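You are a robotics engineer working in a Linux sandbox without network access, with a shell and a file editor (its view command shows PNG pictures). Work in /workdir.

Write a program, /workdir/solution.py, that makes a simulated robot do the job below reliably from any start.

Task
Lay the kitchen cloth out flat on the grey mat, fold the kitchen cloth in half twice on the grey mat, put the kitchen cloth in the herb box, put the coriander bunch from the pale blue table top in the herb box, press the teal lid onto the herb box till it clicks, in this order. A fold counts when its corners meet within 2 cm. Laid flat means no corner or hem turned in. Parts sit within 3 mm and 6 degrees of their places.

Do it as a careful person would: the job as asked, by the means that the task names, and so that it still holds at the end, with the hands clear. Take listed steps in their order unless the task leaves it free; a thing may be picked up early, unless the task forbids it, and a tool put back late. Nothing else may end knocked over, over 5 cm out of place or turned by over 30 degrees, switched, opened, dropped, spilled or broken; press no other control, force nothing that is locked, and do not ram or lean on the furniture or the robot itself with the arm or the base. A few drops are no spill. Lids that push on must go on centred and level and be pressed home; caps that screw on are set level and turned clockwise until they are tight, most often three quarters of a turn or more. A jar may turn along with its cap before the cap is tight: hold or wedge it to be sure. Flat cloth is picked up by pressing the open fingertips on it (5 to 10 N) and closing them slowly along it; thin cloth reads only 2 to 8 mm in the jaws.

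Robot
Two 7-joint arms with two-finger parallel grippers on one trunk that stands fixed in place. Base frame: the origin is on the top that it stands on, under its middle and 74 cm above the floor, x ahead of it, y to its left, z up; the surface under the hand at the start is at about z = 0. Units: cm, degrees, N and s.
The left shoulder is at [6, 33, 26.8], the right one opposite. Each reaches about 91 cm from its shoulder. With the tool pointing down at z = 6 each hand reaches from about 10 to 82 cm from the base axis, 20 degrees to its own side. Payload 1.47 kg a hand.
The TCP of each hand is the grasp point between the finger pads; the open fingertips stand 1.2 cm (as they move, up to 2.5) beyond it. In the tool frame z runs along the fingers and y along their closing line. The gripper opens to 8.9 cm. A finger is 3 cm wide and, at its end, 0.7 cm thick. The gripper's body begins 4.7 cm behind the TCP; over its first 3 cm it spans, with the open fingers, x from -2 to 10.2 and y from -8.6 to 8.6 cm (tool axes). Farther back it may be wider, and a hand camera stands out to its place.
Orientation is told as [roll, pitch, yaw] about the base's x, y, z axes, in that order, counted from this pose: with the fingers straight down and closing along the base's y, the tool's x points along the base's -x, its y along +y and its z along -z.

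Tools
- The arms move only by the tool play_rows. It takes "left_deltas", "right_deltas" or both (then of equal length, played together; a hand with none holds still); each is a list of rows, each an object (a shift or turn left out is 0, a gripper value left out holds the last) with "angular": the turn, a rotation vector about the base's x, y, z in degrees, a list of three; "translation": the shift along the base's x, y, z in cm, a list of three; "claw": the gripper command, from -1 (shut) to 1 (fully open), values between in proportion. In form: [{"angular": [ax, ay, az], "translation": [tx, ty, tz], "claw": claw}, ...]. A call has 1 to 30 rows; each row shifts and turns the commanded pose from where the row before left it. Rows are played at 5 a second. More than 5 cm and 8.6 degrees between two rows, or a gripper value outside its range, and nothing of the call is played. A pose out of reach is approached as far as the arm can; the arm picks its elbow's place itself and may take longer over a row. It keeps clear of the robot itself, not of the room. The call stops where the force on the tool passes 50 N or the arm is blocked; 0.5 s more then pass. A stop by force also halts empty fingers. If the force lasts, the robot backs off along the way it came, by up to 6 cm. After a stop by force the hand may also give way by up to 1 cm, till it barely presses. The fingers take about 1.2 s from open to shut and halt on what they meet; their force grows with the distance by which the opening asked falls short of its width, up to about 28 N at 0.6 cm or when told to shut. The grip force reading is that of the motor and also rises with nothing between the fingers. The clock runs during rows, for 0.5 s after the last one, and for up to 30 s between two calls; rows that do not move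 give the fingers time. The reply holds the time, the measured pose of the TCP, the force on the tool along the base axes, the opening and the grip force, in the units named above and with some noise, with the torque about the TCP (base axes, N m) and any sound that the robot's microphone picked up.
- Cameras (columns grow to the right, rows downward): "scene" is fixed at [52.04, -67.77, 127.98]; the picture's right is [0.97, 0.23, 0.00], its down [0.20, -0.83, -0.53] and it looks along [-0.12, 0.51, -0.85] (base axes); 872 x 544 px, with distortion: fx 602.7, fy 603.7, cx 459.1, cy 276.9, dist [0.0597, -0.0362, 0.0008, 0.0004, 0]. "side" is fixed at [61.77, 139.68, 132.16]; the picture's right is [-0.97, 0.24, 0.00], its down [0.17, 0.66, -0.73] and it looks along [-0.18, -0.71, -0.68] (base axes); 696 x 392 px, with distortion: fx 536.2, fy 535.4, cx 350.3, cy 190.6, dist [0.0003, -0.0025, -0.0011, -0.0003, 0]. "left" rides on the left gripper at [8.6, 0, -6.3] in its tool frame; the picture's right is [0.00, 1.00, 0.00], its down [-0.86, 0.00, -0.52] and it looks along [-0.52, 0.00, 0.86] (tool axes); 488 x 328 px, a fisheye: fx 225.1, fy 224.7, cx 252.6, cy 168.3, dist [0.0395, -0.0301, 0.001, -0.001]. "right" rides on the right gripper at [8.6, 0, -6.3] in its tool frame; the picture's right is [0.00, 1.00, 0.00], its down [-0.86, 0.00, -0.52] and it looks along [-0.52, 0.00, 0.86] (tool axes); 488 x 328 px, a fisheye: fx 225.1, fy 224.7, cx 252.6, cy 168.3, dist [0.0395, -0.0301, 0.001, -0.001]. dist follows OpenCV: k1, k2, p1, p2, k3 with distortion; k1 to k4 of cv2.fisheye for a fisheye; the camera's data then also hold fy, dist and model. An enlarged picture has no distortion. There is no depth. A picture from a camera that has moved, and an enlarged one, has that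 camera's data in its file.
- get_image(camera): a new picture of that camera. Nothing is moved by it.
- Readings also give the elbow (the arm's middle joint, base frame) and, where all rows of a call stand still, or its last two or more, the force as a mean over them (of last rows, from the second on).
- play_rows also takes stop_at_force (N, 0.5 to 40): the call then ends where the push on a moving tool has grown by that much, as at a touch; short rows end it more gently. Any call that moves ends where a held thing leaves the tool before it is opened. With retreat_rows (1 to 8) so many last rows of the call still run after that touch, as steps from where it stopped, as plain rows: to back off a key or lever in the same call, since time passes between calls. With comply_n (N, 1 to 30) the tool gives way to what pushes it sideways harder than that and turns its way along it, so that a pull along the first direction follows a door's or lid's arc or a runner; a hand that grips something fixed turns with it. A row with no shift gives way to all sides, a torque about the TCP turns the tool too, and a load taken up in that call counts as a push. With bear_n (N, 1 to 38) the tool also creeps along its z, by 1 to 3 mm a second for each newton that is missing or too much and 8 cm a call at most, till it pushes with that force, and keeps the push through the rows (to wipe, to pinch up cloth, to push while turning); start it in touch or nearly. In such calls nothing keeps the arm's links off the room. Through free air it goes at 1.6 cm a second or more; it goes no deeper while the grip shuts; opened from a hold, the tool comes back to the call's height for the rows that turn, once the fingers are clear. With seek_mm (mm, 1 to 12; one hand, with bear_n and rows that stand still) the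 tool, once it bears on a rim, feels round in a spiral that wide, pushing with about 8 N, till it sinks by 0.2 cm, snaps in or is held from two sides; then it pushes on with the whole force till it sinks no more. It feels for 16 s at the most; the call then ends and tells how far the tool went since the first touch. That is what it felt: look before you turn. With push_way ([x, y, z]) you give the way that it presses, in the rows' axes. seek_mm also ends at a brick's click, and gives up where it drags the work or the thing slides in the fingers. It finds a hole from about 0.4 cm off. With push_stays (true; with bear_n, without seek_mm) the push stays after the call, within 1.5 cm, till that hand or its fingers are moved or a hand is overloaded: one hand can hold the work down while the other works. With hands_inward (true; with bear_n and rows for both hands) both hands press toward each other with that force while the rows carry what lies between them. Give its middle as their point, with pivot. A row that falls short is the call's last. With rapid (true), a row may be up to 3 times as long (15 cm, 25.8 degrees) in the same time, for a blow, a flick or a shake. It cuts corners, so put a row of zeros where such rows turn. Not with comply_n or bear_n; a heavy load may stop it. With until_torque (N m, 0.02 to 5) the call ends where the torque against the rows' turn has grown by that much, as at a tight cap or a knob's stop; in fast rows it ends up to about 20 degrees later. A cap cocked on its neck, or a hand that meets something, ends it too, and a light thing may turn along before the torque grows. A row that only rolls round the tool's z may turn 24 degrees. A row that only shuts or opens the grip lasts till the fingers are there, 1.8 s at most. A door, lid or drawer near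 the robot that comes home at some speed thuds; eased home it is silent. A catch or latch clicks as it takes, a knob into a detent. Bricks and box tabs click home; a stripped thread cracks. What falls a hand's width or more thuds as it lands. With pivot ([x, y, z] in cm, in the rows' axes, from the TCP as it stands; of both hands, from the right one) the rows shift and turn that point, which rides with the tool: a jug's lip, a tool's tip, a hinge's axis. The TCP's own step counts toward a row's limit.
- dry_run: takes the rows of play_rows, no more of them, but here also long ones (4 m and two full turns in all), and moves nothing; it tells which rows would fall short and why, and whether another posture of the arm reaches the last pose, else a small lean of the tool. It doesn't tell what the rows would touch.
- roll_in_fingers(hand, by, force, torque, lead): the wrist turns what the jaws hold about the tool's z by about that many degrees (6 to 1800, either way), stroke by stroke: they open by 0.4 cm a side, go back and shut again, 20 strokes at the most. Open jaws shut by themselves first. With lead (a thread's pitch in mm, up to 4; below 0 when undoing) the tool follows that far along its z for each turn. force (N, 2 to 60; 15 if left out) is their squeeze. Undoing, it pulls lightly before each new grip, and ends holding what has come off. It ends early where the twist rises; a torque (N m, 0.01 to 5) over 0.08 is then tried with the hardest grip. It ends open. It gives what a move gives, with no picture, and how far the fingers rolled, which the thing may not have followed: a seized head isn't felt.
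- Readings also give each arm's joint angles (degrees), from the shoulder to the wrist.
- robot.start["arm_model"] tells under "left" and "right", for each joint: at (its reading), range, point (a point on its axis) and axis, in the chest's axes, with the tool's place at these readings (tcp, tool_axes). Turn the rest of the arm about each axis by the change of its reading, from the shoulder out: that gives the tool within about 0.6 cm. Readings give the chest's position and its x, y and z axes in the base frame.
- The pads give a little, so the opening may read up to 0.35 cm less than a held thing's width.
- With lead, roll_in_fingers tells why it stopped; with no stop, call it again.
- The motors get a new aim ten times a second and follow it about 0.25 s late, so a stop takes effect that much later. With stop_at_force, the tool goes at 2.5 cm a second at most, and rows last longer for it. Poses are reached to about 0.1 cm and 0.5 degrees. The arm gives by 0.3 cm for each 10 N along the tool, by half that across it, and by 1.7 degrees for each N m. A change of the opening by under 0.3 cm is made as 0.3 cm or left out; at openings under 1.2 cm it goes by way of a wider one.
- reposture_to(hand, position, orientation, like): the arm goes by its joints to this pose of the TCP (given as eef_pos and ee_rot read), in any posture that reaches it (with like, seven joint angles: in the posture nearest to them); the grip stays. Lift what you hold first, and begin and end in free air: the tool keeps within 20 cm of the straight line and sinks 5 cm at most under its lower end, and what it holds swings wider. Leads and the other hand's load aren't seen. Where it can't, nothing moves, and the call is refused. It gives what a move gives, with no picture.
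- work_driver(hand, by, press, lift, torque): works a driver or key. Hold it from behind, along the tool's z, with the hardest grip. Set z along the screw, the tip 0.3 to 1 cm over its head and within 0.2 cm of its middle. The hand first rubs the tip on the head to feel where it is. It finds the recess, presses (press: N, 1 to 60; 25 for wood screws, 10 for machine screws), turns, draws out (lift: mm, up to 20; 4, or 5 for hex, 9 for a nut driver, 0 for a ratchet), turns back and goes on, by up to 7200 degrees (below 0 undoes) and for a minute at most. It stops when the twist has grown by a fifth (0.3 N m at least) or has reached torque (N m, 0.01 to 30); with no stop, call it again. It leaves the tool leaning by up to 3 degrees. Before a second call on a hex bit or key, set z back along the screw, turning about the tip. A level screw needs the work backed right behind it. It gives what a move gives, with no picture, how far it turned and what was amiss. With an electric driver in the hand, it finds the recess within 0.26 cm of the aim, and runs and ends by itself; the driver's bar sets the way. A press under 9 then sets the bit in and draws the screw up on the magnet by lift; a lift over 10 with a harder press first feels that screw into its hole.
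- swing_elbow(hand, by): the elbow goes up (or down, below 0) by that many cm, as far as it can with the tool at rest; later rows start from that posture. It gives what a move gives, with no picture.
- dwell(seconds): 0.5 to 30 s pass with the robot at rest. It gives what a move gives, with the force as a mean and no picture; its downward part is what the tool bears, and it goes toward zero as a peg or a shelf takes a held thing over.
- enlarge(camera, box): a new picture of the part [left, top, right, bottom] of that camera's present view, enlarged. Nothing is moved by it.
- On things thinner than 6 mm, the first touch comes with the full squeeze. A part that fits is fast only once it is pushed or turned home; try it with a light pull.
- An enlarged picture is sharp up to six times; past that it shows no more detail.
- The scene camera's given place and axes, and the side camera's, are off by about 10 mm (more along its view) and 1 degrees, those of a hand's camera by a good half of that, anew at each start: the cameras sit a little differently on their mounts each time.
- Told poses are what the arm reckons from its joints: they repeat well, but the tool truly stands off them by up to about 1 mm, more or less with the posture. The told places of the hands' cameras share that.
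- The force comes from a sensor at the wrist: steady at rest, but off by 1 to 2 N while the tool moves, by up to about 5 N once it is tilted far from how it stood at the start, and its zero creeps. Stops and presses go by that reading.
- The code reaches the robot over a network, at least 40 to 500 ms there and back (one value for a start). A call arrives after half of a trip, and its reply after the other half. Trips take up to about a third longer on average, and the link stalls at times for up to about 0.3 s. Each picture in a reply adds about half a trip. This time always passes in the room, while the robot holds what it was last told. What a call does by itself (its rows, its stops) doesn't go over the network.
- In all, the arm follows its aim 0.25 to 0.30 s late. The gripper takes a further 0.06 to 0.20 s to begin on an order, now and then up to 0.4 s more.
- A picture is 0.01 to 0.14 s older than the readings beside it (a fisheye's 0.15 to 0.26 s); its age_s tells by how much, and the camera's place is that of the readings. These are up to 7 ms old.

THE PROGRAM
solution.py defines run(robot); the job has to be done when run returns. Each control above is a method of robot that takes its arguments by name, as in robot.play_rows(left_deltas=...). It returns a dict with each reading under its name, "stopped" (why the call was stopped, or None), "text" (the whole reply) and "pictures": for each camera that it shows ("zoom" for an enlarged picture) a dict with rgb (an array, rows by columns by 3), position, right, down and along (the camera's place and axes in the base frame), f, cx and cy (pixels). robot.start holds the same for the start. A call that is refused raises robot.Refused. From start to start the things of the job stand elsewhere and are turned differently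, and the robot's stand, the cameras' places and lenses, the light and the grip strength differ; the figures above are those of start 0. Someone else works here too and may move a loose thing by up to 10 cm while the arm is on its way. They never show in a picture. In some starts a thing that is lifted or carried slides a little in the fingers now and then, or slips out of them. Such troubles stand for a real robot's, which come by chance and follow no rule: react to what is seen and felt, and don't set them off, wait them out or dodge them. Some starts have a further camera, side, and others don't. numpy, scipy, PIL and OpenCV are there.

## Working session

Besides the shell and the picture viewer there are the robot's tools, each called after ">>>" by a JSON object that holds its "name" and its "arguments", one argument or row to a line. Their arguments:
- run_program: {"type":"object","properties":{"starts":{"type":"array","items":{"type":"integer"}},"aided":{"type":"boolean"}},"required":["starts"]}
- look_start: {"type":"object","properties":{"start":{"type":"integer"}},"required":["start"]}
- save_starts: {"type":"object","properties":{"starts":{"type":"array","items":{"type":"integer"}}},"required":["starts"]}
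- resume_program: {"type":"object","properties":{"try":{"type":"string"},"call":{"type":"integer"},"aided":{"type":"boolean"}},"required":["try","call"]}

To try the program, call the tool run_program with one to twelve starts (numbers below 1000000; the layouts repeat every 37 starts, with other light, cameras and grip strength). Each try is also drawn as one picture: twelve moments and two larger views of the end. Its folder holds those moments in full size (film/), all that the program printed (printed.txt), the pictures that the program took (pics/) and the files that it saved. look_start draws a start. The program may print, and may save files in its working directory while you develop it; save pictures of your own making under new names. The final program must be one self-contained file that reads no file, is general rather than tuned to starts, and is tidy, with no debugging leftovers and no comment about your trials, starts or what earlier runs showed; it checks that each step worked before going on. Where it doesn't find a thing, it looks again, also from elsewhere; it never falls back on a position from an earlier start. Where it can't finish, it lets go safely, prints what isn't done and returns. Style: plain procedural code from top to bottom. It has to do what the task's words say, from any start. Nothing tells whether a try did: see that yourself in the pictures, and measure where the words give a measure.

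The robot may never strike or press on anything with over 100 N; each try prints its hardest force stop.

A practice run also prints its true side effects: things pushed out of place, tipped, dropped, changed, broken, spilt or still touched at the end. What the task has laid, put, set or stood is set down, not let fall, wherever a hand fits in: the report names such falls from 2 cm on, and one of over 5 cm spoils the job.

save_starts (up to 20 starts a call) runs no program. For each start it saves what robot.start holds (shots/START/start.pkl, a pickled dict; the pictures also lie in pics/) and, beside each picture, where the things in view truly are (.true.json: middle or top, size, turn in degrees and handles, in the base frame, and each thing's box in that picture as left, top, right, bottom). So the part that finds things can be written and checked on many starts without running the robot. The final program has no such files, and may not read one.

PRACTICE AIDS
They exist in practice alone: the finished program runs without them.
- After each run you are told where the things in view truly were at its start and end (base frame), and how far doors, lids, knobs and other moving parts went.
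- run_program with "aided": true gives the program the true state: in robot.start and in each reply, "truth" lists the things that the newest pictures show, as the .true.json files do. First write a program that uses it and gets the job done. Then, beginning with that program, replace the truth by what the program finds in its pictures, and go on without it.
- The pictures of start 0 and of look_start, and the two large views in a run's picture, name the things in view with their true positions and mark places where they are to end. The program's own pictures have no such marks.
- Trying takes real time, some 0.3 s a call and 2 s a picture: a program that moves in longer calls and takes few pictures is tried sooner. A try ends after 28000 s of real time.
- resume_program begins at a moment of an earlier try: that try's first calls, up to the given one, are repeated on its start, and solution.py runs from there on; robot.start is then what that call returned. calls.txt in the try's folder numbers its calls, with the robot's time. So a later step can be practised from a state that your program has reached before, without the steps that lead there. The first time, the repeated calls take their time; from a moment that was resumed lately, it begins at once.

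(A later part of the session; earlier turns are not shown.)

View /tmp/sc0.png

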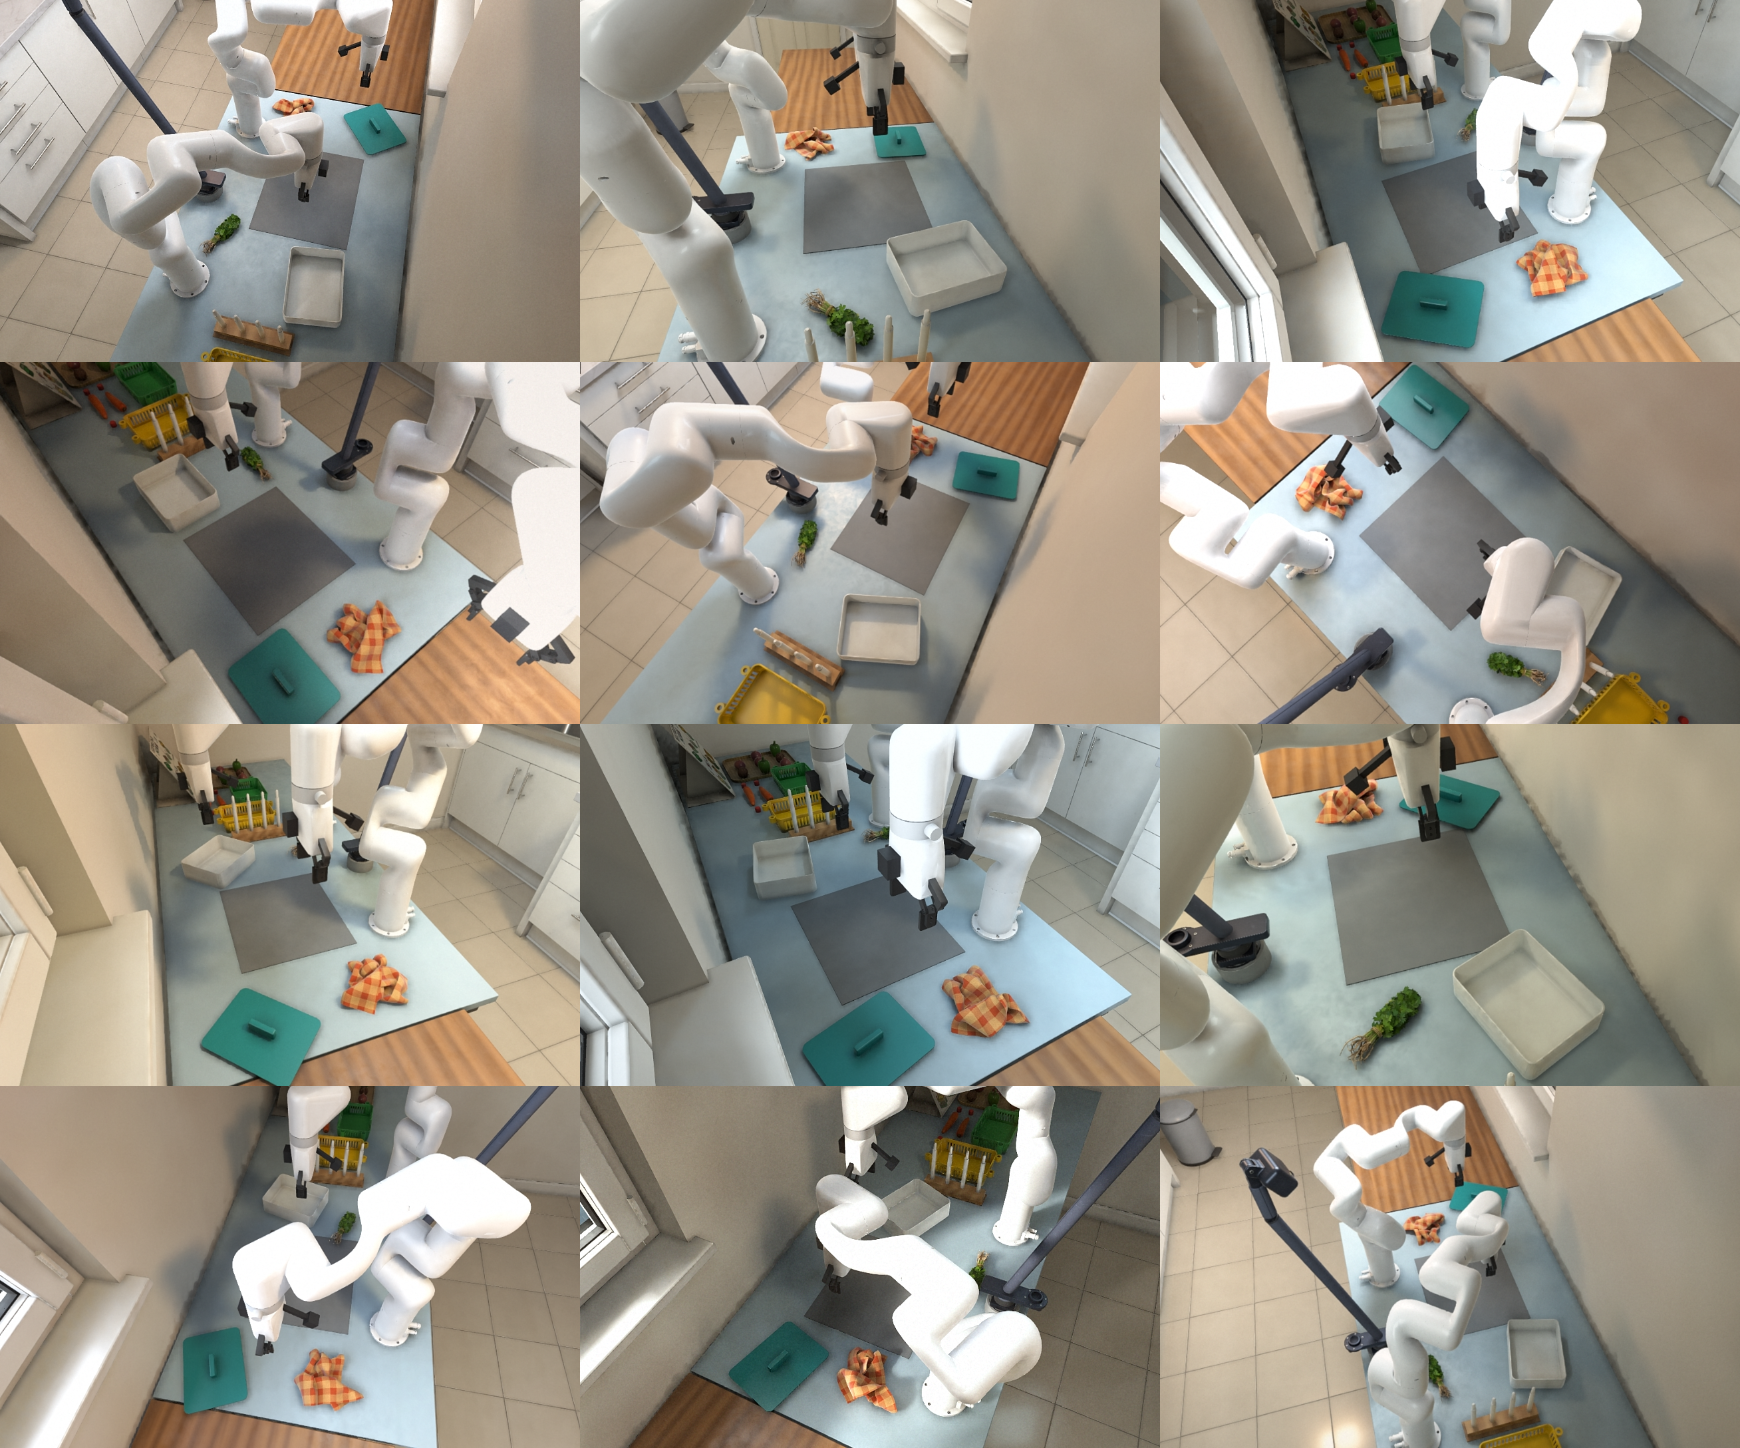

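View /tmp/sc12.png

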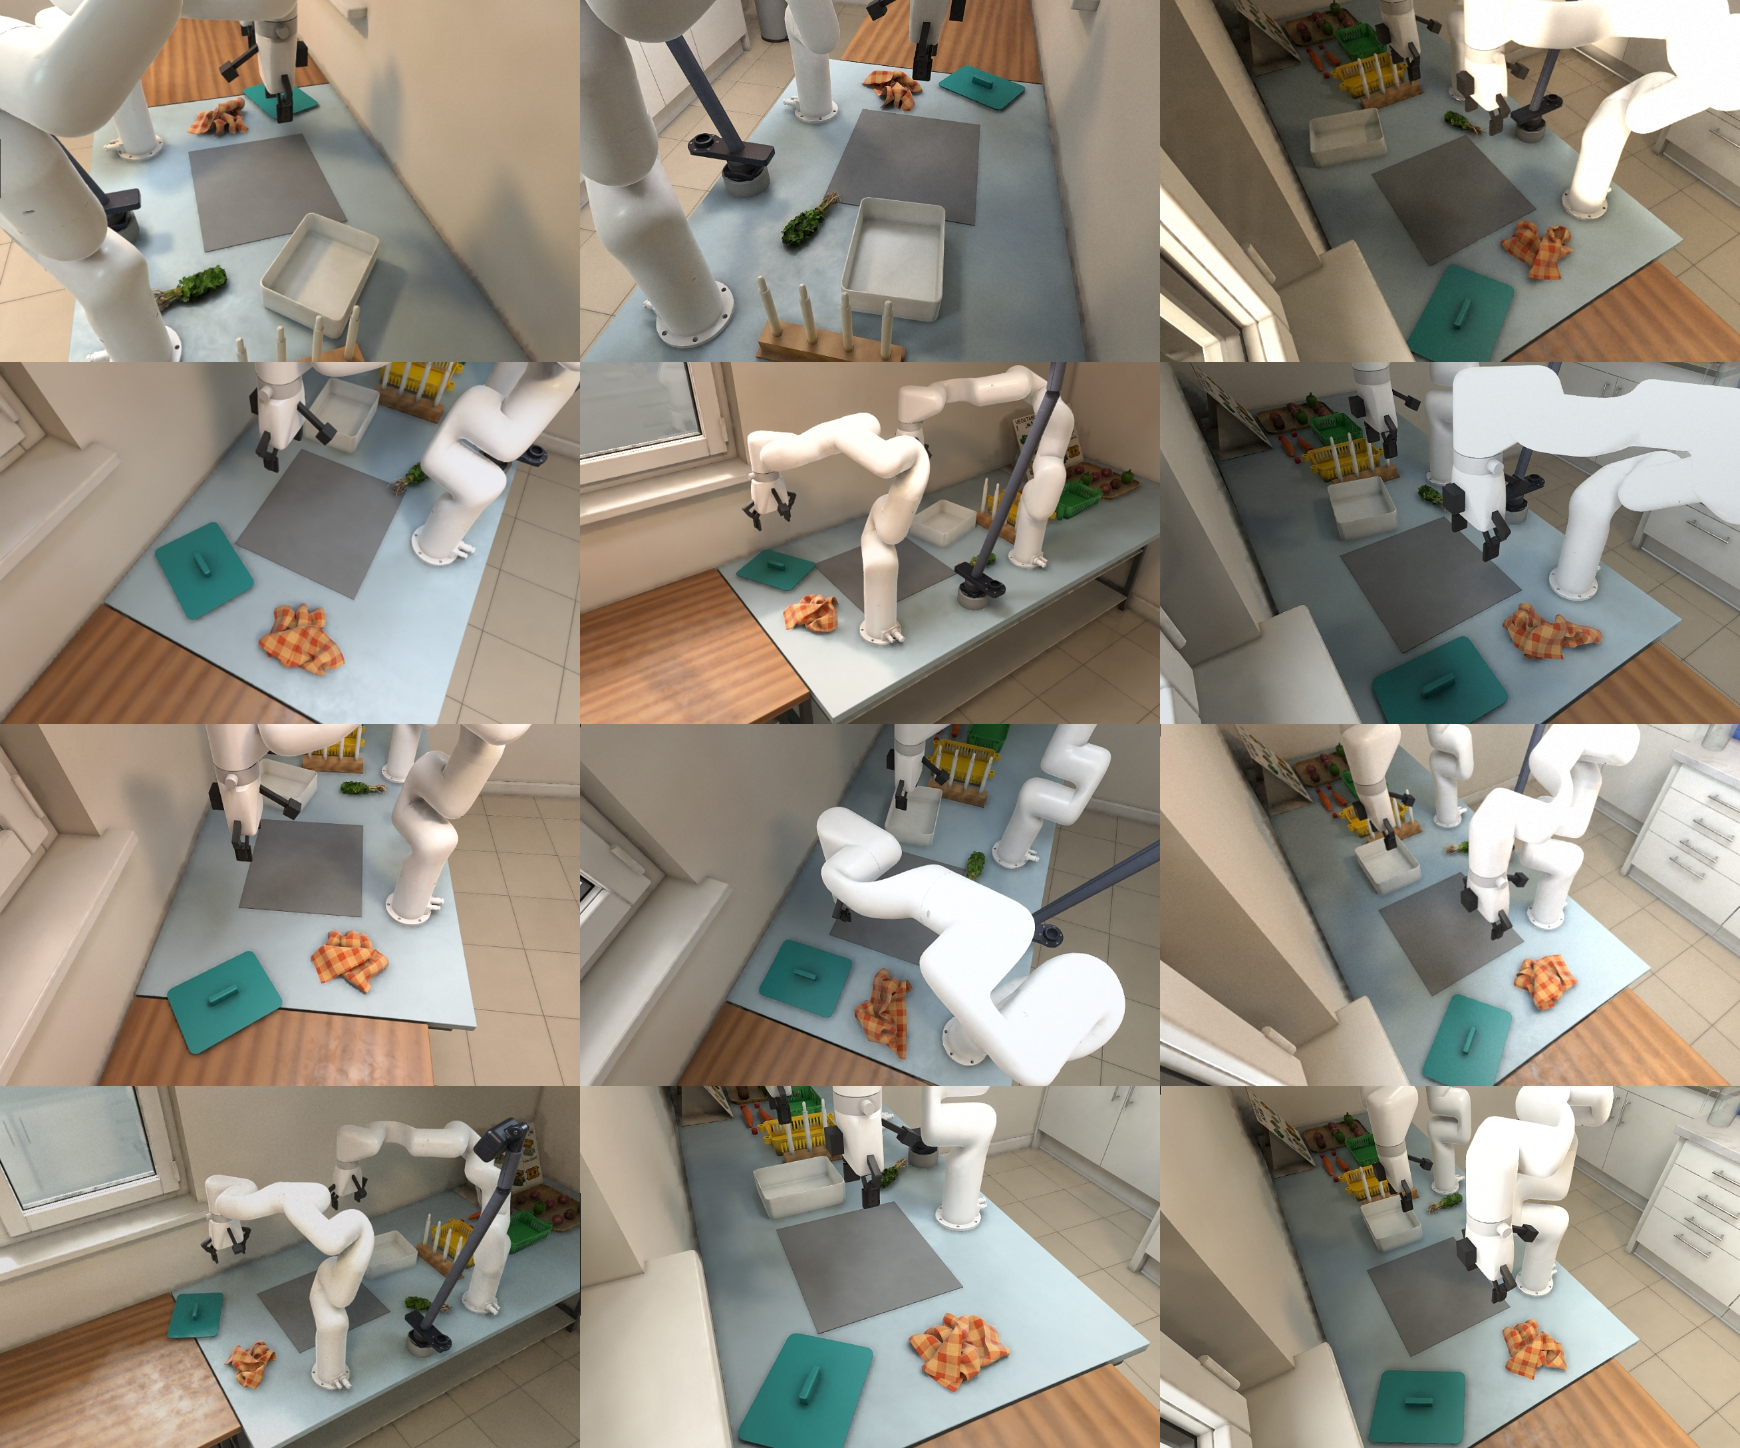

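```bash
cd /workdir; python3 - <<'E'
import pickle,numpy as np
for i in range(40):
    s=pickle.load(open(f'shots/{i}/start.pkl','rb'))
    print(i,s['left_eef_pos'],s['left_ee_rot'],s['right_eef_pos'],s['right_ee_rot'],s['arm_model']['left']['point'][0], s['chest position'],'|',[ (c,p['rgb'].shape[:2],round(p['f']),p['model'][:3],np.round(p['position']).astype(int).tolist()) for c,p in s['pictures'].items() if c!='right'])
E
```

```text
0 [48.82, 41.72, 30.02] [0.0, 0.0, 0.1] [38.73, -5.83, 27.78] [-0.1, 0.0, 0.0] [6.0, 33.0, 0.0] [-0.03, -0.01, 26.82] | [('scene', (544, 872), 603, 'rad', [52, -68, 128]), ('left', (328, 488), 225, 'fis', [40, 42, 36]), ('side', (392, 696), 536, 'rad', [62, 140, 132])]
1 [41.58, 33.55, 28.11] [0.0, -0.1, 0.0] [38.81, -5.04, 32.58] [0.0, 0.0, 0.1] [6.0, 33.0, 0.0] [0.0, -0.01, 26.81] | [('scene', (544, 872), 526, 'rad', [28, -77, 68]), ('left', (328, 488), 225, 'fis', [33, 33, 34]), ('side', (392, 696), 422, 'rad', [72, 82, 68])]
2 [39.35, 50.58, 31.35] [0.0, 0.0, 0.1] [38.93, 3.95, 32.19] [0.0, 0.0, 0.1] [6.0, 33.0, 0.0] [0.01, -0.01, 26.79] | [('scene', (544, 872), 697, 'rad', [68, 106, 108]), ('left', (328, 488), 225, 'fis', [31, 51, 38]), ('side', (392, 696), 536, 'rad', [-38, 169, 158])]
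3 [28.54, 66.13, 36.78] [-0.1, 0.1, 0.0] [38.99, -3.77, 31.79] [0.0, 0.0, 0.0] [6.0, 33.0, 0.0] [0.01, 0.01, 26.8] | [('scene', (544, 872), 602, 'rad', [70, 67, 100]), ('left', (328, 488), 225, 'fis', [20, 66, 43]), ('side', (392, 696), 536, 'rad', [-44, 68, 118])]
4 [36.52, 28.44, 36.72] [0.1, 0.0, 0.0] [38.77, -5.3, 32.04] [0.0, 0.0, 0.0] [6.0, 33.0, 0.0] [0.01, -0.0, 26.79] | [('scene', (544, 872), 499, 'rad', [60, -46, 100]), ('left', (328, 488), 225, 'fis', [28, 28, 43]), ('side', (392, 696), 476, 'rad', [33, 84, 129])]
5 [36.87, 27.92, 33.54] [0.0, 0.0, 0.0] [37.69, -10.79, 36.15] [0.0, 0.0, 0.0] [6.0, 33.0, 0.0] [0.01, -0.0, 26.81] | [('scene', (544, 872), 606, 'rad', [28, -8, 118]), ('left', (328, 488), 225, 'fis', [28, 28, 40]), ('side', (392, 696), 500, 'rad', [55, 110, 106])]
6 [35.94, 43.54, 35.61] [0.0, 0.0, 0.1] [53.23, -0.93, 29.85] [0.0, -0.1, 0.1] [6.0, 33.0, 0.0] [0.01, -0.0, 26.81] | [('scene', (544, 872), 540, 'rad', [59, 104, 78]), ('left', (328, 488), 225, 'fis', [27, 44, 42]), ('side', (392, 696), 347, 'rad', [48, -65, 78])]
7 [42.02, 47.05, 33.97] [0.2, -0.1, 0.0] [38.96, 3.83, 28.68] [0.0, 0.0, 0.1] [6.0, 33.0, 0.0] [0.01, 0.01, 26.79] | [('scene', (544, 872), 596, 'rad', [68, 89, 78]), ('left', (328, 488), 225, 'fis', [33, 47, 40]), ('side', (392, 696), 389, 'rad', [30, -65, 78])]
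8 [38.24, 26.08, 29.06] [0.0, 0.0, 0.1] [38.78, -5.32, 32.77] [0.0, 0.0, 0.1] [6.0, 33.0, 0.0] [-0.0, -0.0, 26.79] | [('scene', (544, 872), 739, 'rad', [28, -70, 84]), ('left', (328, 488), 225, 'fis', [30, 26, 35]), ('side', (392, 696), 436, 'rad', [69, 66, 93])]
9 [38.13, 51.47, 29.81] [-0.1, 0.0, 0.0] [38.95, 3.92, 31.14] [0.0, 0.0, 0.0] [6.0, 33.0, 0.0] [-0.01, -0.0, 26.79] | [('scene', (544, 872), 480, 'rad', [26, 79, 99]), ('left', (328, 488), 225, 'fis', [30, 51, 36]), ('side', (392, 696), 439, 'rad', [23, -63, 70])]
10 [36.27, 28.73, 31.48] [0.0, 0.0, 0.0] [46.25, -0.78, 34.96] [0.0, 0.0, -0.1] [6.0, 33.0, 0.0] [-0.02, 0.0, 26.82] | [('scene', (544, 872), 704, 'rad', [-3, 89, 120]), ('left', (328, 488), 225, 'fis', [28, 29, 38]), ('side', (392, 696), 536, 'rad', [38, -109, 147])]
11 [38.67, 44.06, 33.63] [0.0, 0.0, -0.1] [38.63, 6.4, 28.74] [0.0, 0.0, 0.0] [6.0, 33.0, 0.0] [-0.01, 0.01, 26.79] | [('scene', (544, 872), 750, 'rad', [6, -90, 155]), ('left', (328, 488), 225, 'fis', [30, 44, 40]), ('side', (392, 696), 481, 'rad', [62, 114, 121])]
12 [40.68, 32.51, 29.85] [0.1, 0.0, 0.1] [39.03, -3.9, 31.34] [0.1, 0.0, -0.1] [6.0, 33.0, 0.0] [0.01, -0.01, 26.81] | [('scene', (544, 872), 627, 'rad', [22, -73, 74]), ('left', (328, 488), 225, 'fis', [32, 32, 36]), ('side', (392, 696), 478, 'rad', [13, 95, 75])]
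13 [41.91, 51.14, 34.67] [0.1, -0.1, 0.0] [38.65, 6.56, 33.11] [0.0, 0.0, -0.1] [6.0, 33.0, 0.0] [0.01, 0.01, 26.81] | [('scene', (544, 872), 603, 'rad', [45, -63, 68]), ('left', (328, 488), 225, 'fis', [33, 51, 41]), ('side', (392, 696), 536, 'rad', [-73, 57, 86])]
14 [33.28, 20.59, 34.8] [0.1, 0.0, 0.0] [38.23, -8.42, 34.19] [0.0, 0.0, 0.0] [6.0, 33.0, 0.0] [0.01, -0.02, 26.79] | [('scene', (544, 872), 588, 'rad', [72, 78, 88]), ('left', (328, 488), 225, 'fis', [25, 21, 41]), ('side', (392, 696), 536, 'rad', [48, 142, 138])]
15 [43.1, 47.49, 31.29] [0.1, 0.0, 0.0] [46.24, 2.5, 29.55] [0.0, 0.0, 0.0] [6.0, 33.0, 0.0] [-0.0, -0.01, 26.8] | [('scene', (544, 872), 571, 'rad', [14, 96, 90]), ('left', (328, 488), 225, 'fis', [34, 47, 38]), ('side', (392, 696), 472, 'rad', [69, 106, 128])]
16 [42.77, 47.66, 26.4] [0.0, 0.1, 0.0] [39.06, -2.84, 31.85] [0.0, 0.0, -0.2] [6.0, 33.0, 0.0] [0.0, -0.02, 26.8] | [('scene', (544, 872), 750, 'rad', [-85, 99, 105]), ('left', (328, 488), 225, 'fis', [34, 48, 33]), ('side', (392, 696), 503, 'rad', [-33, 60, 67])]
17 [39.2, 33.01, 30.46] [0.0, 0.0, 0.1] [38.47, -7.25, 31.88] [0.0, 0.0, 0.0] [6.0, 33.0, 0.0] [0.01, -0.0, 26.82] | [('scene', (544, 872), 577, 'rad', [70, 76, 74]), ('left', (328, 488), 225, 'fis', [31, 33, 37]), ('side', (392, 696), 414, 'rad', [27, -71, 74])]
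18 [45.34, 45.4, 33.75] [0.0, 0.0, 0.1] [46.16, 3.19, 31.52] [0.0, 0.1, 0.1] [6.0, 33.0, 0.0] [0.0, 0.0, 26.81] | [('scene', (544, 872), 587, 'rad', [27, 105, 89]), ('left', (328, 488), 225, 'fis', [37, 45, 40]), ('side', (392, 696), 536, 'rad', [-54, 191, 153])]
19 [43.28, 16.35, 26.91] [0.0, 0.0, 0.0] [41.68, -20.08, 28.76] [0.0, 0.0, 0.0] [6.0, 33.0, 0.0] [-0.01, 0.01, 26.8] | [('scene', (544, 872), 506, 'rad', [21, 51, 97]), ('left', (328, 488), 225, 'fis', [35, 16, 33]), ('side', (392, 696), 536, 'rad', [10, 94, 157])]
20 [38.77, 41.07, 30.37] [0.0, -0.1, 0.0] [46.27, 1.44, 31.74] [0.0, 0.0, 0.0] [6.0, 33.0, 0.0] [0.01, -0.02, 26.79] | [('scene', (544, 872), 500, 'rad', [67, 77, 92]), ('left', (328, 488), 225, 'fis', [30, 41, 37]), ('side', (392, 696), 536, 'rad', [-35, 109, 91])]
21 [45.17, 48.72, 30.86] [0.0, 0.0, 0.0] [46.27, 1.59, 34.66] [0.0, 0.0, 0.0] [6.0, 33.0, 0.0] [-0.0, 0.01, 26.8] | [('scene', (544, 872), 750, 'rad', [-81, 89, 133]), ('left', (328, 488), 225, 'fis', [37, 49, 37]), ('side', (392, 696), 536, 'rad', [-28, 105, 107])]
22 [40.26, 49.83, 27.56] [0.0, 0.0, 0.0] [45.68, 7.48, 26.84] [0.0, 0.0, 0.0] [6.0, 33.0, 0.0] [-0.01, 0.01, 26.8] | [('scene', (544, 872), 635, 'rad', [63, 115, 71]), ('left', (328, 488), 225, 'fis', [32, 50, 34]), ('side', (392, 696), 536, 'rad', [-47, 106, 89])]
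23 [37.47, 49.84, 37.35] [0.0, 0.1, 0.0] [38.77, 5.44, 29.85] [0.0, 0.0, 0.1] [6.0, 33.0, 0.0] [0.0, -0.02, 26.79] | [('scene', (544, 872), 502, 'rad', [63, 85, 89]), ('left', (328, 488), 225, 'fis', [29, 50, 44]), ('side', (392, 696), 536, 'rad', [-98, 68, 118])]
24 [40.66, 27.33, 27.09] [0.0, 0.0, 0.0] [38.73, -5.38, 32.32] [-0.2, 0.0, -0.1] [6.0, 33.0, 0.0] [-0.0, 0.01, 26.8] | [('scene', (544, 872), 688, 'rad', [-2, 89, 123]), ('left', (328, 488), 225, 'fis', [32, 27, 34]), ('side', (392, 696), 536, 'rad', [72, 108, 108])]
25 [37.56, 51.9, 31.63] [0.0, 0.0, 0.1] [54.52, -2.28, 29.07] [-0.1, -0.1, 0.0] [6.0, 33.0, 0.0] [0.01, 0.01, 26.79] | [('scene', (544, 872), 520, 'rad', [67, 92, 75]), ('left', (328, 488), 225, 'fis', [29, 52, 38]), ('side', (392, 696), 501, 'rad', [-37, 48, 75])]
26 [44.84, 45.8, 28.38] [0.0, -0.1, 0.0] [38.73, 5.88, 32.05] [0.0, 0.0, 0.0] [6.0, 33.0, 0.0] [0.01, 0.01, 26.81] | [('scene', (544, 872), 636, 'rad', [-20, 41, 96]), ('left', (328, 488), 225, 'fis', [36, 46, 35]), ('side', (392, 696), 376, 'rad', [59, 73, 96])]
27 [38.23, 40.09, 31.65] [0.0, 0.0, 0.0] [46.31, 0.9, 36.89] [-0.1, -0.1, -0.1] [6.0, 33.0, 0.0] [0.01, 0.01, 26.8] | [('scene', (544, 872), 750, 'rad', [-40, 54, 117]), ('left', (328, 488), 225, 'fis', [30, 40, 38]), ('side', (392, 696), 356, 'rad', [62, 72, 91])]
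28 [35.69, 54.53, 37.4] [0.0, 0.0, 0.1] [38.87, 4.54, 35.46] [0.0, 0.0, 0.0] [6.0, 33.0, 0.0] [0.01, 0.02, 26.79] | [('scene', (544, 872), 524, 'rad', [66, 87, 94]), ('left', (328, 488), 225, 'fis', [27, 54, 44]), ('side', (392, 696), 339, 'rad', [61, -32, 94])]
29 [43.15, 16.7, 30.07] [0.0, 0.0, 0.0] [36.56, -14.02, 35.49] [0.0, 0.0, 0.0] [6.0, 33.0, 0.0] [-0.0, -0.0, 26.8] | [('scene', (544, 872), 702, 'rad', [60, 71, 127]), ('left', (328, 488), 225, 'fis', [34, 17, 36]), ('side', (392, 696), 382, 'rad', [22, -58, 98])]
30 [44.55, 46.06, 29.03] [0.0, 0.1, 0.0] [38.89, 4.53, 33.66] [0.0, 0.0, 0.1] [6.0, 33.0, 0.0] [0.01, 0.02, 26.78] | [('scene', (544, 872), 614, 'rad', [45, -65, 66]), ('left', (328, 488), 225, 'fis', [36, 46, 35]), ('side', (392, 696), 496, 'rad', [33, 94, 74])]
31 [38.41, 25.67, 33.1] [0.0, -0.1, 0.0] [44.9, -11.22, 27.67] [0.0, 0.0, 0.0] [6.0, 33.0, 0.0] [-0.01, 0.01, 26.8] | [('scene', (544, 872), 686, 'rad', [-15, 41, 98]), ('left', (328, 488), 225, 'fis', [30, 26, 40]), ('side', (392, 696), 469, 'rad', [51, 83, 81])]
32 [40.59, 29.24, 31.59] [0.0, 0.0, 0.0] [38.72, -5.79, 31.76] [0.0, 0.0, 0.0] [6.0, 33.0, 0.0] [-0.02, 0.01, 26.8] | [('scene', (544, 872), 518, 'rad', [48, 84, 82]), ('left', (328, 488), 225, 'fis', [32, 29, 38]), ('side', (392, 696), 536, 'rad', [-25, 96, 104])]
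33 [35.88, 29.28, 32.66] [0.1, 0.0, 0.1] [38.67, -6.31, 30.36] [0.0, 0.0, 0.0] [6.0, 33.0, 0.0] [-0.01, 0.0, 26.81] | [('scene', (544, 872), 461, 'rad', [62, -52, 89]), ('left', (328, 488), 225, 'fis', [27, 29, 39]), ('side', (392, 696), 350, 'rad', [62, 74, 89])]
34 [27.54, 66.75, 30.84] [0.0, 0.0, -0.2] [39.03, -3.16, 31.12] [0.0, 0.0, 0.0] [6.0, 33.0, 0.0] [-0.01, -0.0, 26.8] | [('scene', (544, 872), 750, 'rad', [51, 147, 133]), ('left', (328, 488), 225, 'fis', [19, 67, 37]), ('side', (392, 696), 410, 'rad', [45, 92, 82])]
35 [42.56, 47.89, 29.13] [0.0, 0.0, 0.1] [38.64, 6.36, 34.63] [-0.1, -0.2, 0.1] [6.0, 33.0, 0.0] [-0.01, -0.01, 26.81] | [('scene', (544, 872), 510, 'rad', [68, 94, 83]), ('left', (328, 488), 225, 'fis', [34, 48, 36]), ('side', (392, 696), 536, 'rad', [-40, 55, 125])]
36 [37.54, 27.05, 32.02] [0.0, -0.1, 0.1] [38.48, -7.13, 28.66] [-0.1, 0.0, 0.1] [6.0, 33.0, 0.0] [-0.01, 0.01, 26.79] | [('scene', (544, 872), 750, 'rad', [35, -102, 86]), ('left', (328, 488), 225, 'fis', [29, 27, 38]), ('side', (392, 696), 403, 'rad', [70, 81, 68])]
37 [35.48, 29.77, 34.26] [-0.1, 0.0, 0.1] [46.21, -2.47, 36.25] [0.0, 0.0, 0.0] [6.0, 33.0, 0.0] [0.0, 0.0, 26.81] | [('scene', (544, 872), 750, 'rad', [30, -105, 89]), ('left', (328, 488), 225, 'fis', [27, 30, 41]), ('side', (392, 696), 388, 'rad', [41, 94, 71])]
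38 [40.19, 22.95, 32.37] [0.0, 0.0, 0.1] [38.84, -5.12, 30.11] [0.0, 0.0, -0.1] [6.0, 33.0, 0.0] [-0.01, 0.01, 26.8] | [('scene', (544, 872), 669, 'rad', [32, -72, 76]), ('left', (328, 488), 225, 'fis', [32, 23, 39]), ('side', (392, 696), 402, 'rad', [66, 79, 76])]
39 [38.93, 50.79, 32.82] [0.0, 0.1, -0.1] [46.28, 0.62, 32.25] [0.0, 0.1, -0.1] [6.0, 33.0, 0.0] [-0.0, 0.01, 26.79] | [('scene', (544, 872), 542, 'rad', [72, 77, 83]), ('left', (328, 488), 225, 'fis', [30, 51, 39]), ('side', (392, 696), 536, 'rad', [51, 128, 147])]
```

```bash
mkdir -p /workdir/dev; cd /workdir; cat > dev/lib0.py <<'E'
import numpy as np, cv2, time, pickle
from scipy.spatial.transform import Rotation as Rot
R0=np.diag([-1.,1,-1])
def rpy(r,p,y): return Rot.from_euler('xyz',[r,p,y],degrees=True).as_matrix()@R0
class S: pass
def init(robot):
    S.robot=robot; S.last=robot.start
def pose(h):
    return np.array(S.last[h+'_eef_pos'],float), rpy(*S.last[h+'_ee_rot'])
def rows_to(h,p,R=None,claw=None,n=None,step=4.0,astep=7.0):
    p0,Rc=pose(h)
    d=np.array(p,float)-p0
    rv=np.zeros(3) if R is None else Rot.from_matrix(R@Rc.T).as_rotvec(degrees=True)
    if n is None: n=max(1,int(np.ceil(max(np.linalg.norm(d)/step,np.linalg.norm(rv)/astep))))
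    rows=[{'translation':(d/n).tolist(),'angular':(rv/n).tolist()} for _ in range(n)]
    if claw is not None:
        for r in rows: r['claw']=claw
    return rows
def play(**k):
    t=time.time()
    r=S.robot.play_rows(**k); S.last=r
    print('play %.1fs'%(time.time()-t),'t',r['time_s'],'stopped',r['stopped'],[ (r[h+'_eef_pos'],r[h+'_ee_rot'],r[h+'_wrist_force'],r[h+'_width']) for h in('left','right') if h+'_deltas' in k],list(r.get('pictures',{})))
    return r
def move(h,p,R=None,claw=None,step=4.0,astep=7.0,**k):
    rows=rows_to(h,p,R,claw,step=step,astep=astep)
    for i in range(0,len(rows),30):
        r=play(**{h+'_deltas':rows[i:i+30]},**k)
        if r['stopped']: break
    return r
def thing(r,name):
    for t in r.get('truth',[]) if isinstance(r.get('truth'),list) else r.get('truth',{}).get('things',[]):
        if t['name']==name and 'centre' in t: return t
def save(name,pic):
    cv2.imwrite(name+'.png',pic['rgb'][:,:,::-1])
E
cat > solution.py <<'E'
import sys,os; sys.path.insert(0,'/workdir/dev')
from lib0 import *
def run(robot):
    init(robot)
    print(os.getcwd(), [a for a in dir(robot) if not a.startswith('_')])
    print(robot.start['truth'])
    c=thing(robot.start,'kitchen cloth')['centre']
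    r=move('left',[c[0]+3,c[1],22],rpy(0,15,0))
    print(r['text']); print(r.keys()); print(r.get('truth'))
    t=time.time(); r=robot.get_image(camera='left'); print(time.time()-t, r['text'], r.keys())
    print(r.get('truth'))
    t=time.time(); r=robot.enlarge(camera='left',box=[130,20,370,240]); print(time.time()-t, r['text'])
    print({k:(v if k!='rgb' else v.shape) for k,v in r['pictures']['zoom'].items()})
    t=time.time(); r=robot.enlarge(camera='left',box=[0,0,488,328]); print(time.time()-t, r['text'])
    print({k:(v if k!='rgb' else v.shape) for k,v in r['pictures']['zoom'].items()})
    t=time.time(); r=robot.enlarge(camera='side',box=[360,230,450,310]); print(time.time()-t, r['text'])
    print({k:(v if k!='rgb' else v.shape) for k,v in r['pictures']['zoom'].items()})
    r=robot.dry_run(left_deltas=[{'translation':[60,0,0]}]); print(r)
E
```

```text
(no output)
```

>>> {"name": "run_program", "arguments": {
  "starts": [0],
  "aided": true
}}

```text
start 0: the program ran to its end; ended at 4 s after 6 calls; force stops 0; side effects: none; picture: runs/003_start0/film.png
truly, at the start (base frame, cm): kitchen cloth middle [22.4, 43.4, 2.2], its own corners [[18.7, 34.4, 0.1], [26.0, 35.6, 0.1], [20.3, 49.4, 0.1], [11.0, 45.9, 0.1]], 24% lying open; grey mat top [36.4, 8.0, 0.3], turned -90.0 degrees; herb box top [46.2, -27.1, 0.4], turned -82.0 degrees; coriander bunch middle [10.9, -16.0, 1.7], turned -116.0 degrees; herb box middle [46.2, -27.1, 3.5], turned -82.0 degrees; herb box lid middle [55.4, 43.7, 1.8], turned 127.0 degrees; rack post middle [40.4, -45.0, 10.1], turned -90.0 degrees; rack post middle [34.4, -45.0, 10.1], turned -90.0 degrees; rack post middle [28.4, -45.0, 10.1], turned -90.0 degrees
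truly, at the end (base frame, cm): kitchen cloth middle [22.4, 43.4, 2.2], its own corners [[18.7, 34.4, 0.1], [26.0, 35.6, 0.1], [20.3, 49.4, 0.1], [11.0, 45.9, 0.1]], 24% lying open; grey mat top [36.4, 8.0, 0.3], turned -90.0 degrees; herb box top [46.2, -27.1, 0.4], turned -82.0 degrees; coriander bunch middle [10.9, -16.0, 1.7], turned -116.0 degrees; herb box middle [46.2, -27.1, 3.5], turned -82.0 degrees; herb box lid middle [55.4, 43.7, 1.8], turned 127.0 degrees; rack post middle [40.4, -45.0, 10.1], turned -90.0 degrees; rack post middle [34.4, -45.0, 10.1], turned -90.0 degrees; rack post middle [28.4, -45.0, 10.1], turned -90.0 degrees
 of its own
{'position': array([18.69, 43.49, 30.38]), 'right': array([ 1.6e-03,  1.0e+00, -9.0e-04]), 'down': array([ 0.9606, -0.0013,  0.2779]), 'along': array([ 0.2779, -0.0013, -0.9606]), 'f': 349.7, 'cx': 250.6, 'cy': 332.0, 'age_s': 0.215, 'rgb': (488, 488, 3)}
1.9246864318847656 0.51 times; it has an f, cx and cy of its own
{'position': array([18.7 , 43.49, 30.38]), 'right': array([ 0.0017,  1.    , -0.0011]), 'down': array([ 0.9606, -0.0013,  0.278 ]), 'along': array([ 0.278 , -0.0015, -0.9606]), 'f': 113.8, 'cx': 243.8, 'cy': 243.8, 'age_s': 0.222, 'rgb': (488, 488, 3)}
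1.8808493614196777 4.85 times; it has an f, cx and cy of its own
{'position': array([ 61.77, 139.68, 132.16]), 'right': array([-0.9699,  0.2437,  0.    ]), 'down': array([ 0.1669,  0.6642, -0.7287]), 'along': array([-0.1776, -0.7068, -0.6848]), 'f': 2601.8, 'cx': 82.3, 'cy': -191.4, 'age_s': 0.115, 'rgb': (390, 696, 3)}
{'stopped': None, 'text': 'left hand would fall short: row 1 (row 1: the arm is stretched; short by 17.8 cm and 0.0 degrees; no clear posture reaches the last pose from here)', 'left hand would fall short': 'row 1 (row 1: the arm is stretched; short by 17.8 cm and 0.0 degrees; no clear posture reaches the last pose from here)', 'truth': [{'name': 'kitchen cloth', 'centre': [22.4, 43.4, 2.2], 'corners': [[11.0, 45.9, 0.1], [18.7, 34.4, 0.1], [28.3, 35.7, 0.5], [26.7, 52.4, 1.1]], 'top_z': 6.4, 'own_corners': [[18.7, 34.4, 0.1], [26.0, 35.6, 0.1], [20.3, 49.4, 0.1], [11.0, 45.9, 0.1]], 'lies_open': 0.24}, {'name': 'grey mat', 'top': [36.4, 8.0, 0.3], 'size': [39.0, 35.0], 'yaw': -90.0}, {'name': 'herb box', 'top': [46.2, -27.1, 0.4], 'size': [22.0, 17.0], 'yaw': -82.0}, {'name': 'coriander bunch', 'centre': [10.9, -16.0, 1.7], 'size': [16.4, 4.7, 3.4], 'yaw': -116.0, 'tilt': 0, 'foot_top_z': [0.0, 3.4]}, {'name': 'herb box', 'centre': [46.2, -27.1, 3.5], 'size': [22.6, 17.6, 7.0], 'yaw': -82.0, 'tilt': 0, 'foot_top_z': [0.0, 7.0]}, {'name': 'herb box lid', 'centre': [55.4, 43.7, 1.8], 'size': [23.0, 18.0, 3.6], 'yaw': 127.0, 'tilt': 0, 'foot_top_z': [0.0, 3.6]}, {'name': 'rack post', 'centre': [40.4, -45.0, 10.1], 'size': [1.5, 1.5, 19.0], 'yaw': -90.0, 'tilt': 0, 'foot_top_z': [0.6, 19.6]}, {'name': 'rack post', 'centre': [34.4, -45.0, 10.1], 'size': [1.5, 1.5, 19.0], 'yaw': -90.0, 'tilt': 0, 'foot_top_z': [0.6, 19.6]}, {'name': 'rack post', 'centre': [28.4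, -45.0, 10.1], 'size': [1.5, 1.5, 19.0], 'yaw': -90.0, 'tilt': 0, 'foot_top_z': [0.6, 19.6]}], 'pictures': {}}
```

```bash
cd /workdir; ls -R runs/003_start0 | head -60; cut -c1-900 runs/003_start0/printed.txt; cat runs/003_start0/calls.txt
```

```text
runs/003_start0:
calls.txt
film
film.png
pics
printed.txt
solution.py

runs/003_start0/film:
00_0s.png
01_0s.png
02_0s.png
03_0s.png
04_0s.png
05_0s.png
06_4s.png
07_4s.png
08_4s.png
09_4s.png
10_4s.png
11_4s.png

runs/003_start0/pics:
000_left.json
000_left.png
000_right.json
000_right.png
000_scene.json
000_scene.png
000_side.json
000_side.png
002_left.json
002_left.png
003_zoom.json
003_zoom.png
004_zoom.json
004_zoom.png
005_zoom.json
005_zoom.png
/workdir/runs/003_start0 ['Refused', 'start']
[{'name': 'kitchen cloth', 'centre': [22.4, 43.4, 2.2], 'corners': [[11.0, 45.9, 0.1], [18.7, 34.4, 0.1], [28.3, 35.7, 0.5], [26.7, 52.4, 1.1]], 'top_z': 6.4, 'own_corners': [[18.7, 34.4, 0.1], [26.0, 35.6, 0.1], [20.3, 49.4, 0.1], [11.0, 45.9, 0.1]], 'lies_open': 0.24}, {'name': 'grey mat', 'top': [36.4, 8.0, 0.3], 'size': [39.0, 35.0], 'yaw': -90.0}, {'name': 'herb box', 'top': [46.2, -27.1, 0.4], 'size': [22.0, 17.0], 'yaw': -82.0}, {'name': 'coriander bunch', 'centre': [10.9, -16.0, 1.7], 'size': [16.4, 4.7, 3.4], 'yaw': -116.0, 'tilt': 0, 'foot_top_z': [0.0, 3.4]}, {'name': 'herb box', 'centre': [46.2, -27.1, 3.5], 'size': [22.6, 17.6, 7.0], 'yaw': -82.0, 'tilt': 0, 'foot_top_z': [0.0, 7.0]}, {'name': 'herb box lid', 'centre': [55.4, 43.7, 1.8], 'size': [23.0, 18.0, 3.6], 'yaw': 127.0, 'tilt': 0, 'foot_top_z': [0.0, 3.6]}, {'name': 'rack post', 'centre': [40.4, -45.0, 10.1], 'size':
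play 3.4s t 2.3 stopped None [([25.33, 43.36, 21.96], [0.0, 14.9, -0.2], [0.1, -0.1, 0.1], 8.87)] []
time_s: 2.3
left_eef_pos: [25.33, 43.36, 21.96]
left_ee_rot: [0.0, 14.9, -0.2]
left_wrist_force: [0.1, -0.1, 0.1]
left_ft_torque: [0.0, 0.0, -0.01]
left_width: 8.87
left_gripper_force: 0.1
left_joint angles: [-66.9, -49.7, 36.0, 149.8, 16.3, 85.6, 132.6]
left_elbow: [1.11, 13.69, 49.02]
right_eef_pos: [38.73, -5.83, 27.78]
right_ee_rot: [-0.1, 0.0, 0.0]
right_wrist_force: [0.1, -0.1, -0.1]
right_ft_torque: [0.01, 0.01, 0.0]
right_width: 8.87
right_gripper_force: 0.0
right_joint angles: [35.8, -10.0, 3.6, 119.4, 0.6, 70.6, -140.9]
right_elbow: [5.89, -32.69, 56.61]
left joints allow a turn about the tool's z of: [360.0, -100.0]
chest position: [-0.03, -0.01, 26.82]
chest axes: [[1.0, 0.0001, 0.0], [-0.0001, 1.0, 0.0], [0.0, 0.0, 1.0]]
dict_keys(['stopped', 'text', 'time_s', 'left_eef_pos', 'left_ee_rot', 'left_wrist_force', 'left_ft_torque', 'left_width', 'left_gripper_force', 'left_joint angles', 'left_elbow', 'right_eef_pos', 'right_ee_rot', 'right_wrist_force', 'right_ft_torque', 'right_width', 'right_gripper_force', 'right_joint angles', 'right_elbow', "left joints allow a turn about the tool's z of", 'chest position', 'chest axes', 'truth', 'pictures'])
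[{'name': 'kitchen cloth', 'centre': [22.4, 43.4, 2.2], 'corners': [[11.0, 45.9, 0.1], [18.7, 34.4, 0.1], [28.3, 35.7, 0.5], [26.7, 52.4, 1.1]], 'top_z': 6.4, 'own_corners': [[18.7, 34.4, 0.1], [26.0, 35.6, 0.1], [20.3, 49.4, 0.1], [11.0, 45.9, 0.1]], 'lies_open': 0.24}, {'name': 'grey mat', 'top': [36.4, 8.0, 0.3], 'size': [39.0, 35.0], 'yaw': -90.0}, {'name': 'herb box', 'top': [46.2, -27.1, 0.4], 'size': [22.0, 17.0], 'yaw': -82.0}, {'name': 'coriander bunch', 'centre': [10.9, -16.0, 1.7], 'size': [16.4, 4.7, 3.4], 'yaw': -116.0, 'tilt': 0, 'foot_top_z': [0.0, 3.4]}, {'name': 'herb box', 'centre': [46.2, -27.1, 3.5], 'size': [22.6, 17.6, 7.0], 'yaw': -82.0, 'tilt': 0, 'foot_top_z': [0.0, 7.0]}, {'name': 'herb box lid', 'centre': [55.4, 43.7, 1.8], 'size': [23.0, 18.0, 3.6], 'yaw': 127.0, 'tilt': 0, 'foot_top_z': [0.0, 3.6]}, {'name': 'rack post', 'centre': [40.4, -45.0, 10.1], 'size':
2.1407926082611084 taken dict_keys(['stopped', 'text', 'taken', 'truth', 'pictures'])
[{'name': 'kitchen cloth', 'centre': [22.4, 43.4, 2.2], 'corners': [[11.0, 45.9, 0.1], [18.7, 34.4, 0.1], [28.3, 35.7, 0.5], [26.7, 52.4, 1.1]], 'top_z': 6.4, 'own_corners': [[18.7, 34.4, 0.1], [26.0, 35.6, 0.1], [20.3, 49.4, 0.1], [11.0, 45.9, 0.1]], 'lies_open': 0.24}, {'name': 'grey mat', 'top': [36.4, 8.0, 0.3], 'size': [39.0, 35.0], 'yaw': -90.0}, {'name': 'herb box', 'top': [46.2, -27.1, 0.4], 'size': [22.0, 17.0], 'yaw': -82.0}, {'name': 'coriander bunch', 'centre': [10.9, -16.0, 1.7], 'size': [16.4, 4.7, 3.4], 'yaw': -116.0, 'tilt': 0, 'foot_top_z': [0.0, 3.4]}, {'name': 'herb box', 'centre': [46.2, -27.1, 3.5], 'size': [22.6, 17.6, 7.0], 'yaw': -82.0, 'tilt': 0, 'foot_top_z': [0.0, 7.0]}, {'name': 'herb box lid', 'centre': [55.4, 43.7, 1.8], 'size': [23.0, 18.0, 3.6], 'yaw': 127.0, 'tilt': 0, 'foot_top_z':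 [0.0, 3.6]}, {'name': 'rack post', 'centre': [40.4, -45.0, 10.1], 'size':
1.7953789234161377 1.55 times; it has an f, cx and cy of its own
{'position': array([18.69, 43.49, 30.38]), 'right': array([ 1.6e-03,  1.0e+00, -9.0e-04]), 'down': array([ 0.9606, -0.0013,  0.2779]), 'along': array([ 0.2779, -0.0013, -0.9606]), 'f': 349.7, 'cx': 250.6, 'cy': 332.0, 'age_s': 0.215, 'rgb': (488, 488, 3)}
1.9246864318847656 0.51 times; it has an f, cx and cy of its own
{'position': array([18.7 , 43.49, 30.38]), 'right': array([ 0.0017,  1.    , -0.0011]), 'down': array([ 0.9606, -0.0013,  0.278 ]), 'along': array([ 0.278 , -0.0015, -0.9606]), 'f': 113.8, 'cx': 243.8, 'cy': 243.8, 'age_s': 0.222, 'rgb': (488, 488, 3)}
1.8808493614196777 4.85 times; it has an f, cx and cy of its own
{'position': array([ 61.77, 139.68, 132.16]), 'right': array([-0.9699,  0.2437,  0.    ]), 'down': array([ 0.1669,  0.6642, -0.7287]), 'along': array([-0.1776, -0.7068, -0.6848]), 'f': 2601.8, 'cx': 82.3, 'cy': -191.4, 'age_s': 0.115, 'rgb': (390, 696, 3)}
{'stopped': None, 'text': 'left hand would fall short: row 1 (row 1: the arm is stretched; short by 17.8 cm and 0.0 degrees; no clear posture reaches the last pose from here)', 'left hand would fall short': 'row 1 (row 1: the arm is stretched; short by 17.8 cm and 0.0 degrees; no clear posture reaches the last pose from here)', 'truth': [{'name': 'kitchen cloth', 'centre': [22.4, 43.4, 2.2], 'corners': [[11.0, 45.9, 0.1], [18.7, 34.4, 0.1], [28.3, 35.7, 0.5], [26.7, 52.4, 1.1]], 'top_z': 6.4, 'own_corners': [[18.7, 34.4, 0.1], [26.0, 35.6, 0.1], [20.3, 49.4, 0.1], [11.0, 45.9, 0.1]], 'lies_open': 0.24}, {'name': 'grey mat', 'top': [36.4, 8.0, 0.3], 'size': [39.0, 35.0], 'yaw': -90.0}, {'name': 'herb box', 'top': [46.2, -27.1, 0.4], 'size': [22.0, 17.0], 'yaw':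 -82.0}, {'name': 'coriander bunch', 'centre': [10.9, -16.0, 1.7], 'size': [16.4, 4.7, 3.4], 'yaw': -116.0, 'tilt': 0, 'foot_top_z
1 2.3 s play_rows
2 2.5 s get_image
3 2.8 s enlarge
4 3.1 s enlarge
5 3.4 s enlarge
6 3.7 s dry_run
```

```bash
cd /workdir; cat > dev/mont.py <<'E'
import sys,cv2,numpy as np,glob,os
# mont.py out cols height files...
out,cols,H=sys.argv[1],int(sys.argv[2]),int(sys.argv[3])
ims=[]
for f in sys.argv[4:]:
    im=cv2.imread(f); im=cv2.resize(im,(int(im.shape[1]*H/im.shape[0]),H),interpolation=cv2.INTER_AREA if H<im.shape[0] else cv2.INTER_CUBIC)
    cv2.putText(im,os.path.basename(f)[:-4],(3,14),0,0.45,(0,255,255),1,cv2.LINE_AA); ims.append(im)
rows=[np.hstack(ims[i:i+cols]) for i in range(0,len(ims),cols)]
W=max(r.shape[1] for r in rows)
cv2.imwrite(out,np.vstack([np.pad(r,((0,0),(0,W-r.shape[1]),(0,0))) for r in rows]))
E
python3 dev/mont.py /tmp/m.png 2 488 runs/003_start0/pics/00[2-5]*.png
```

```text
(no output)
```

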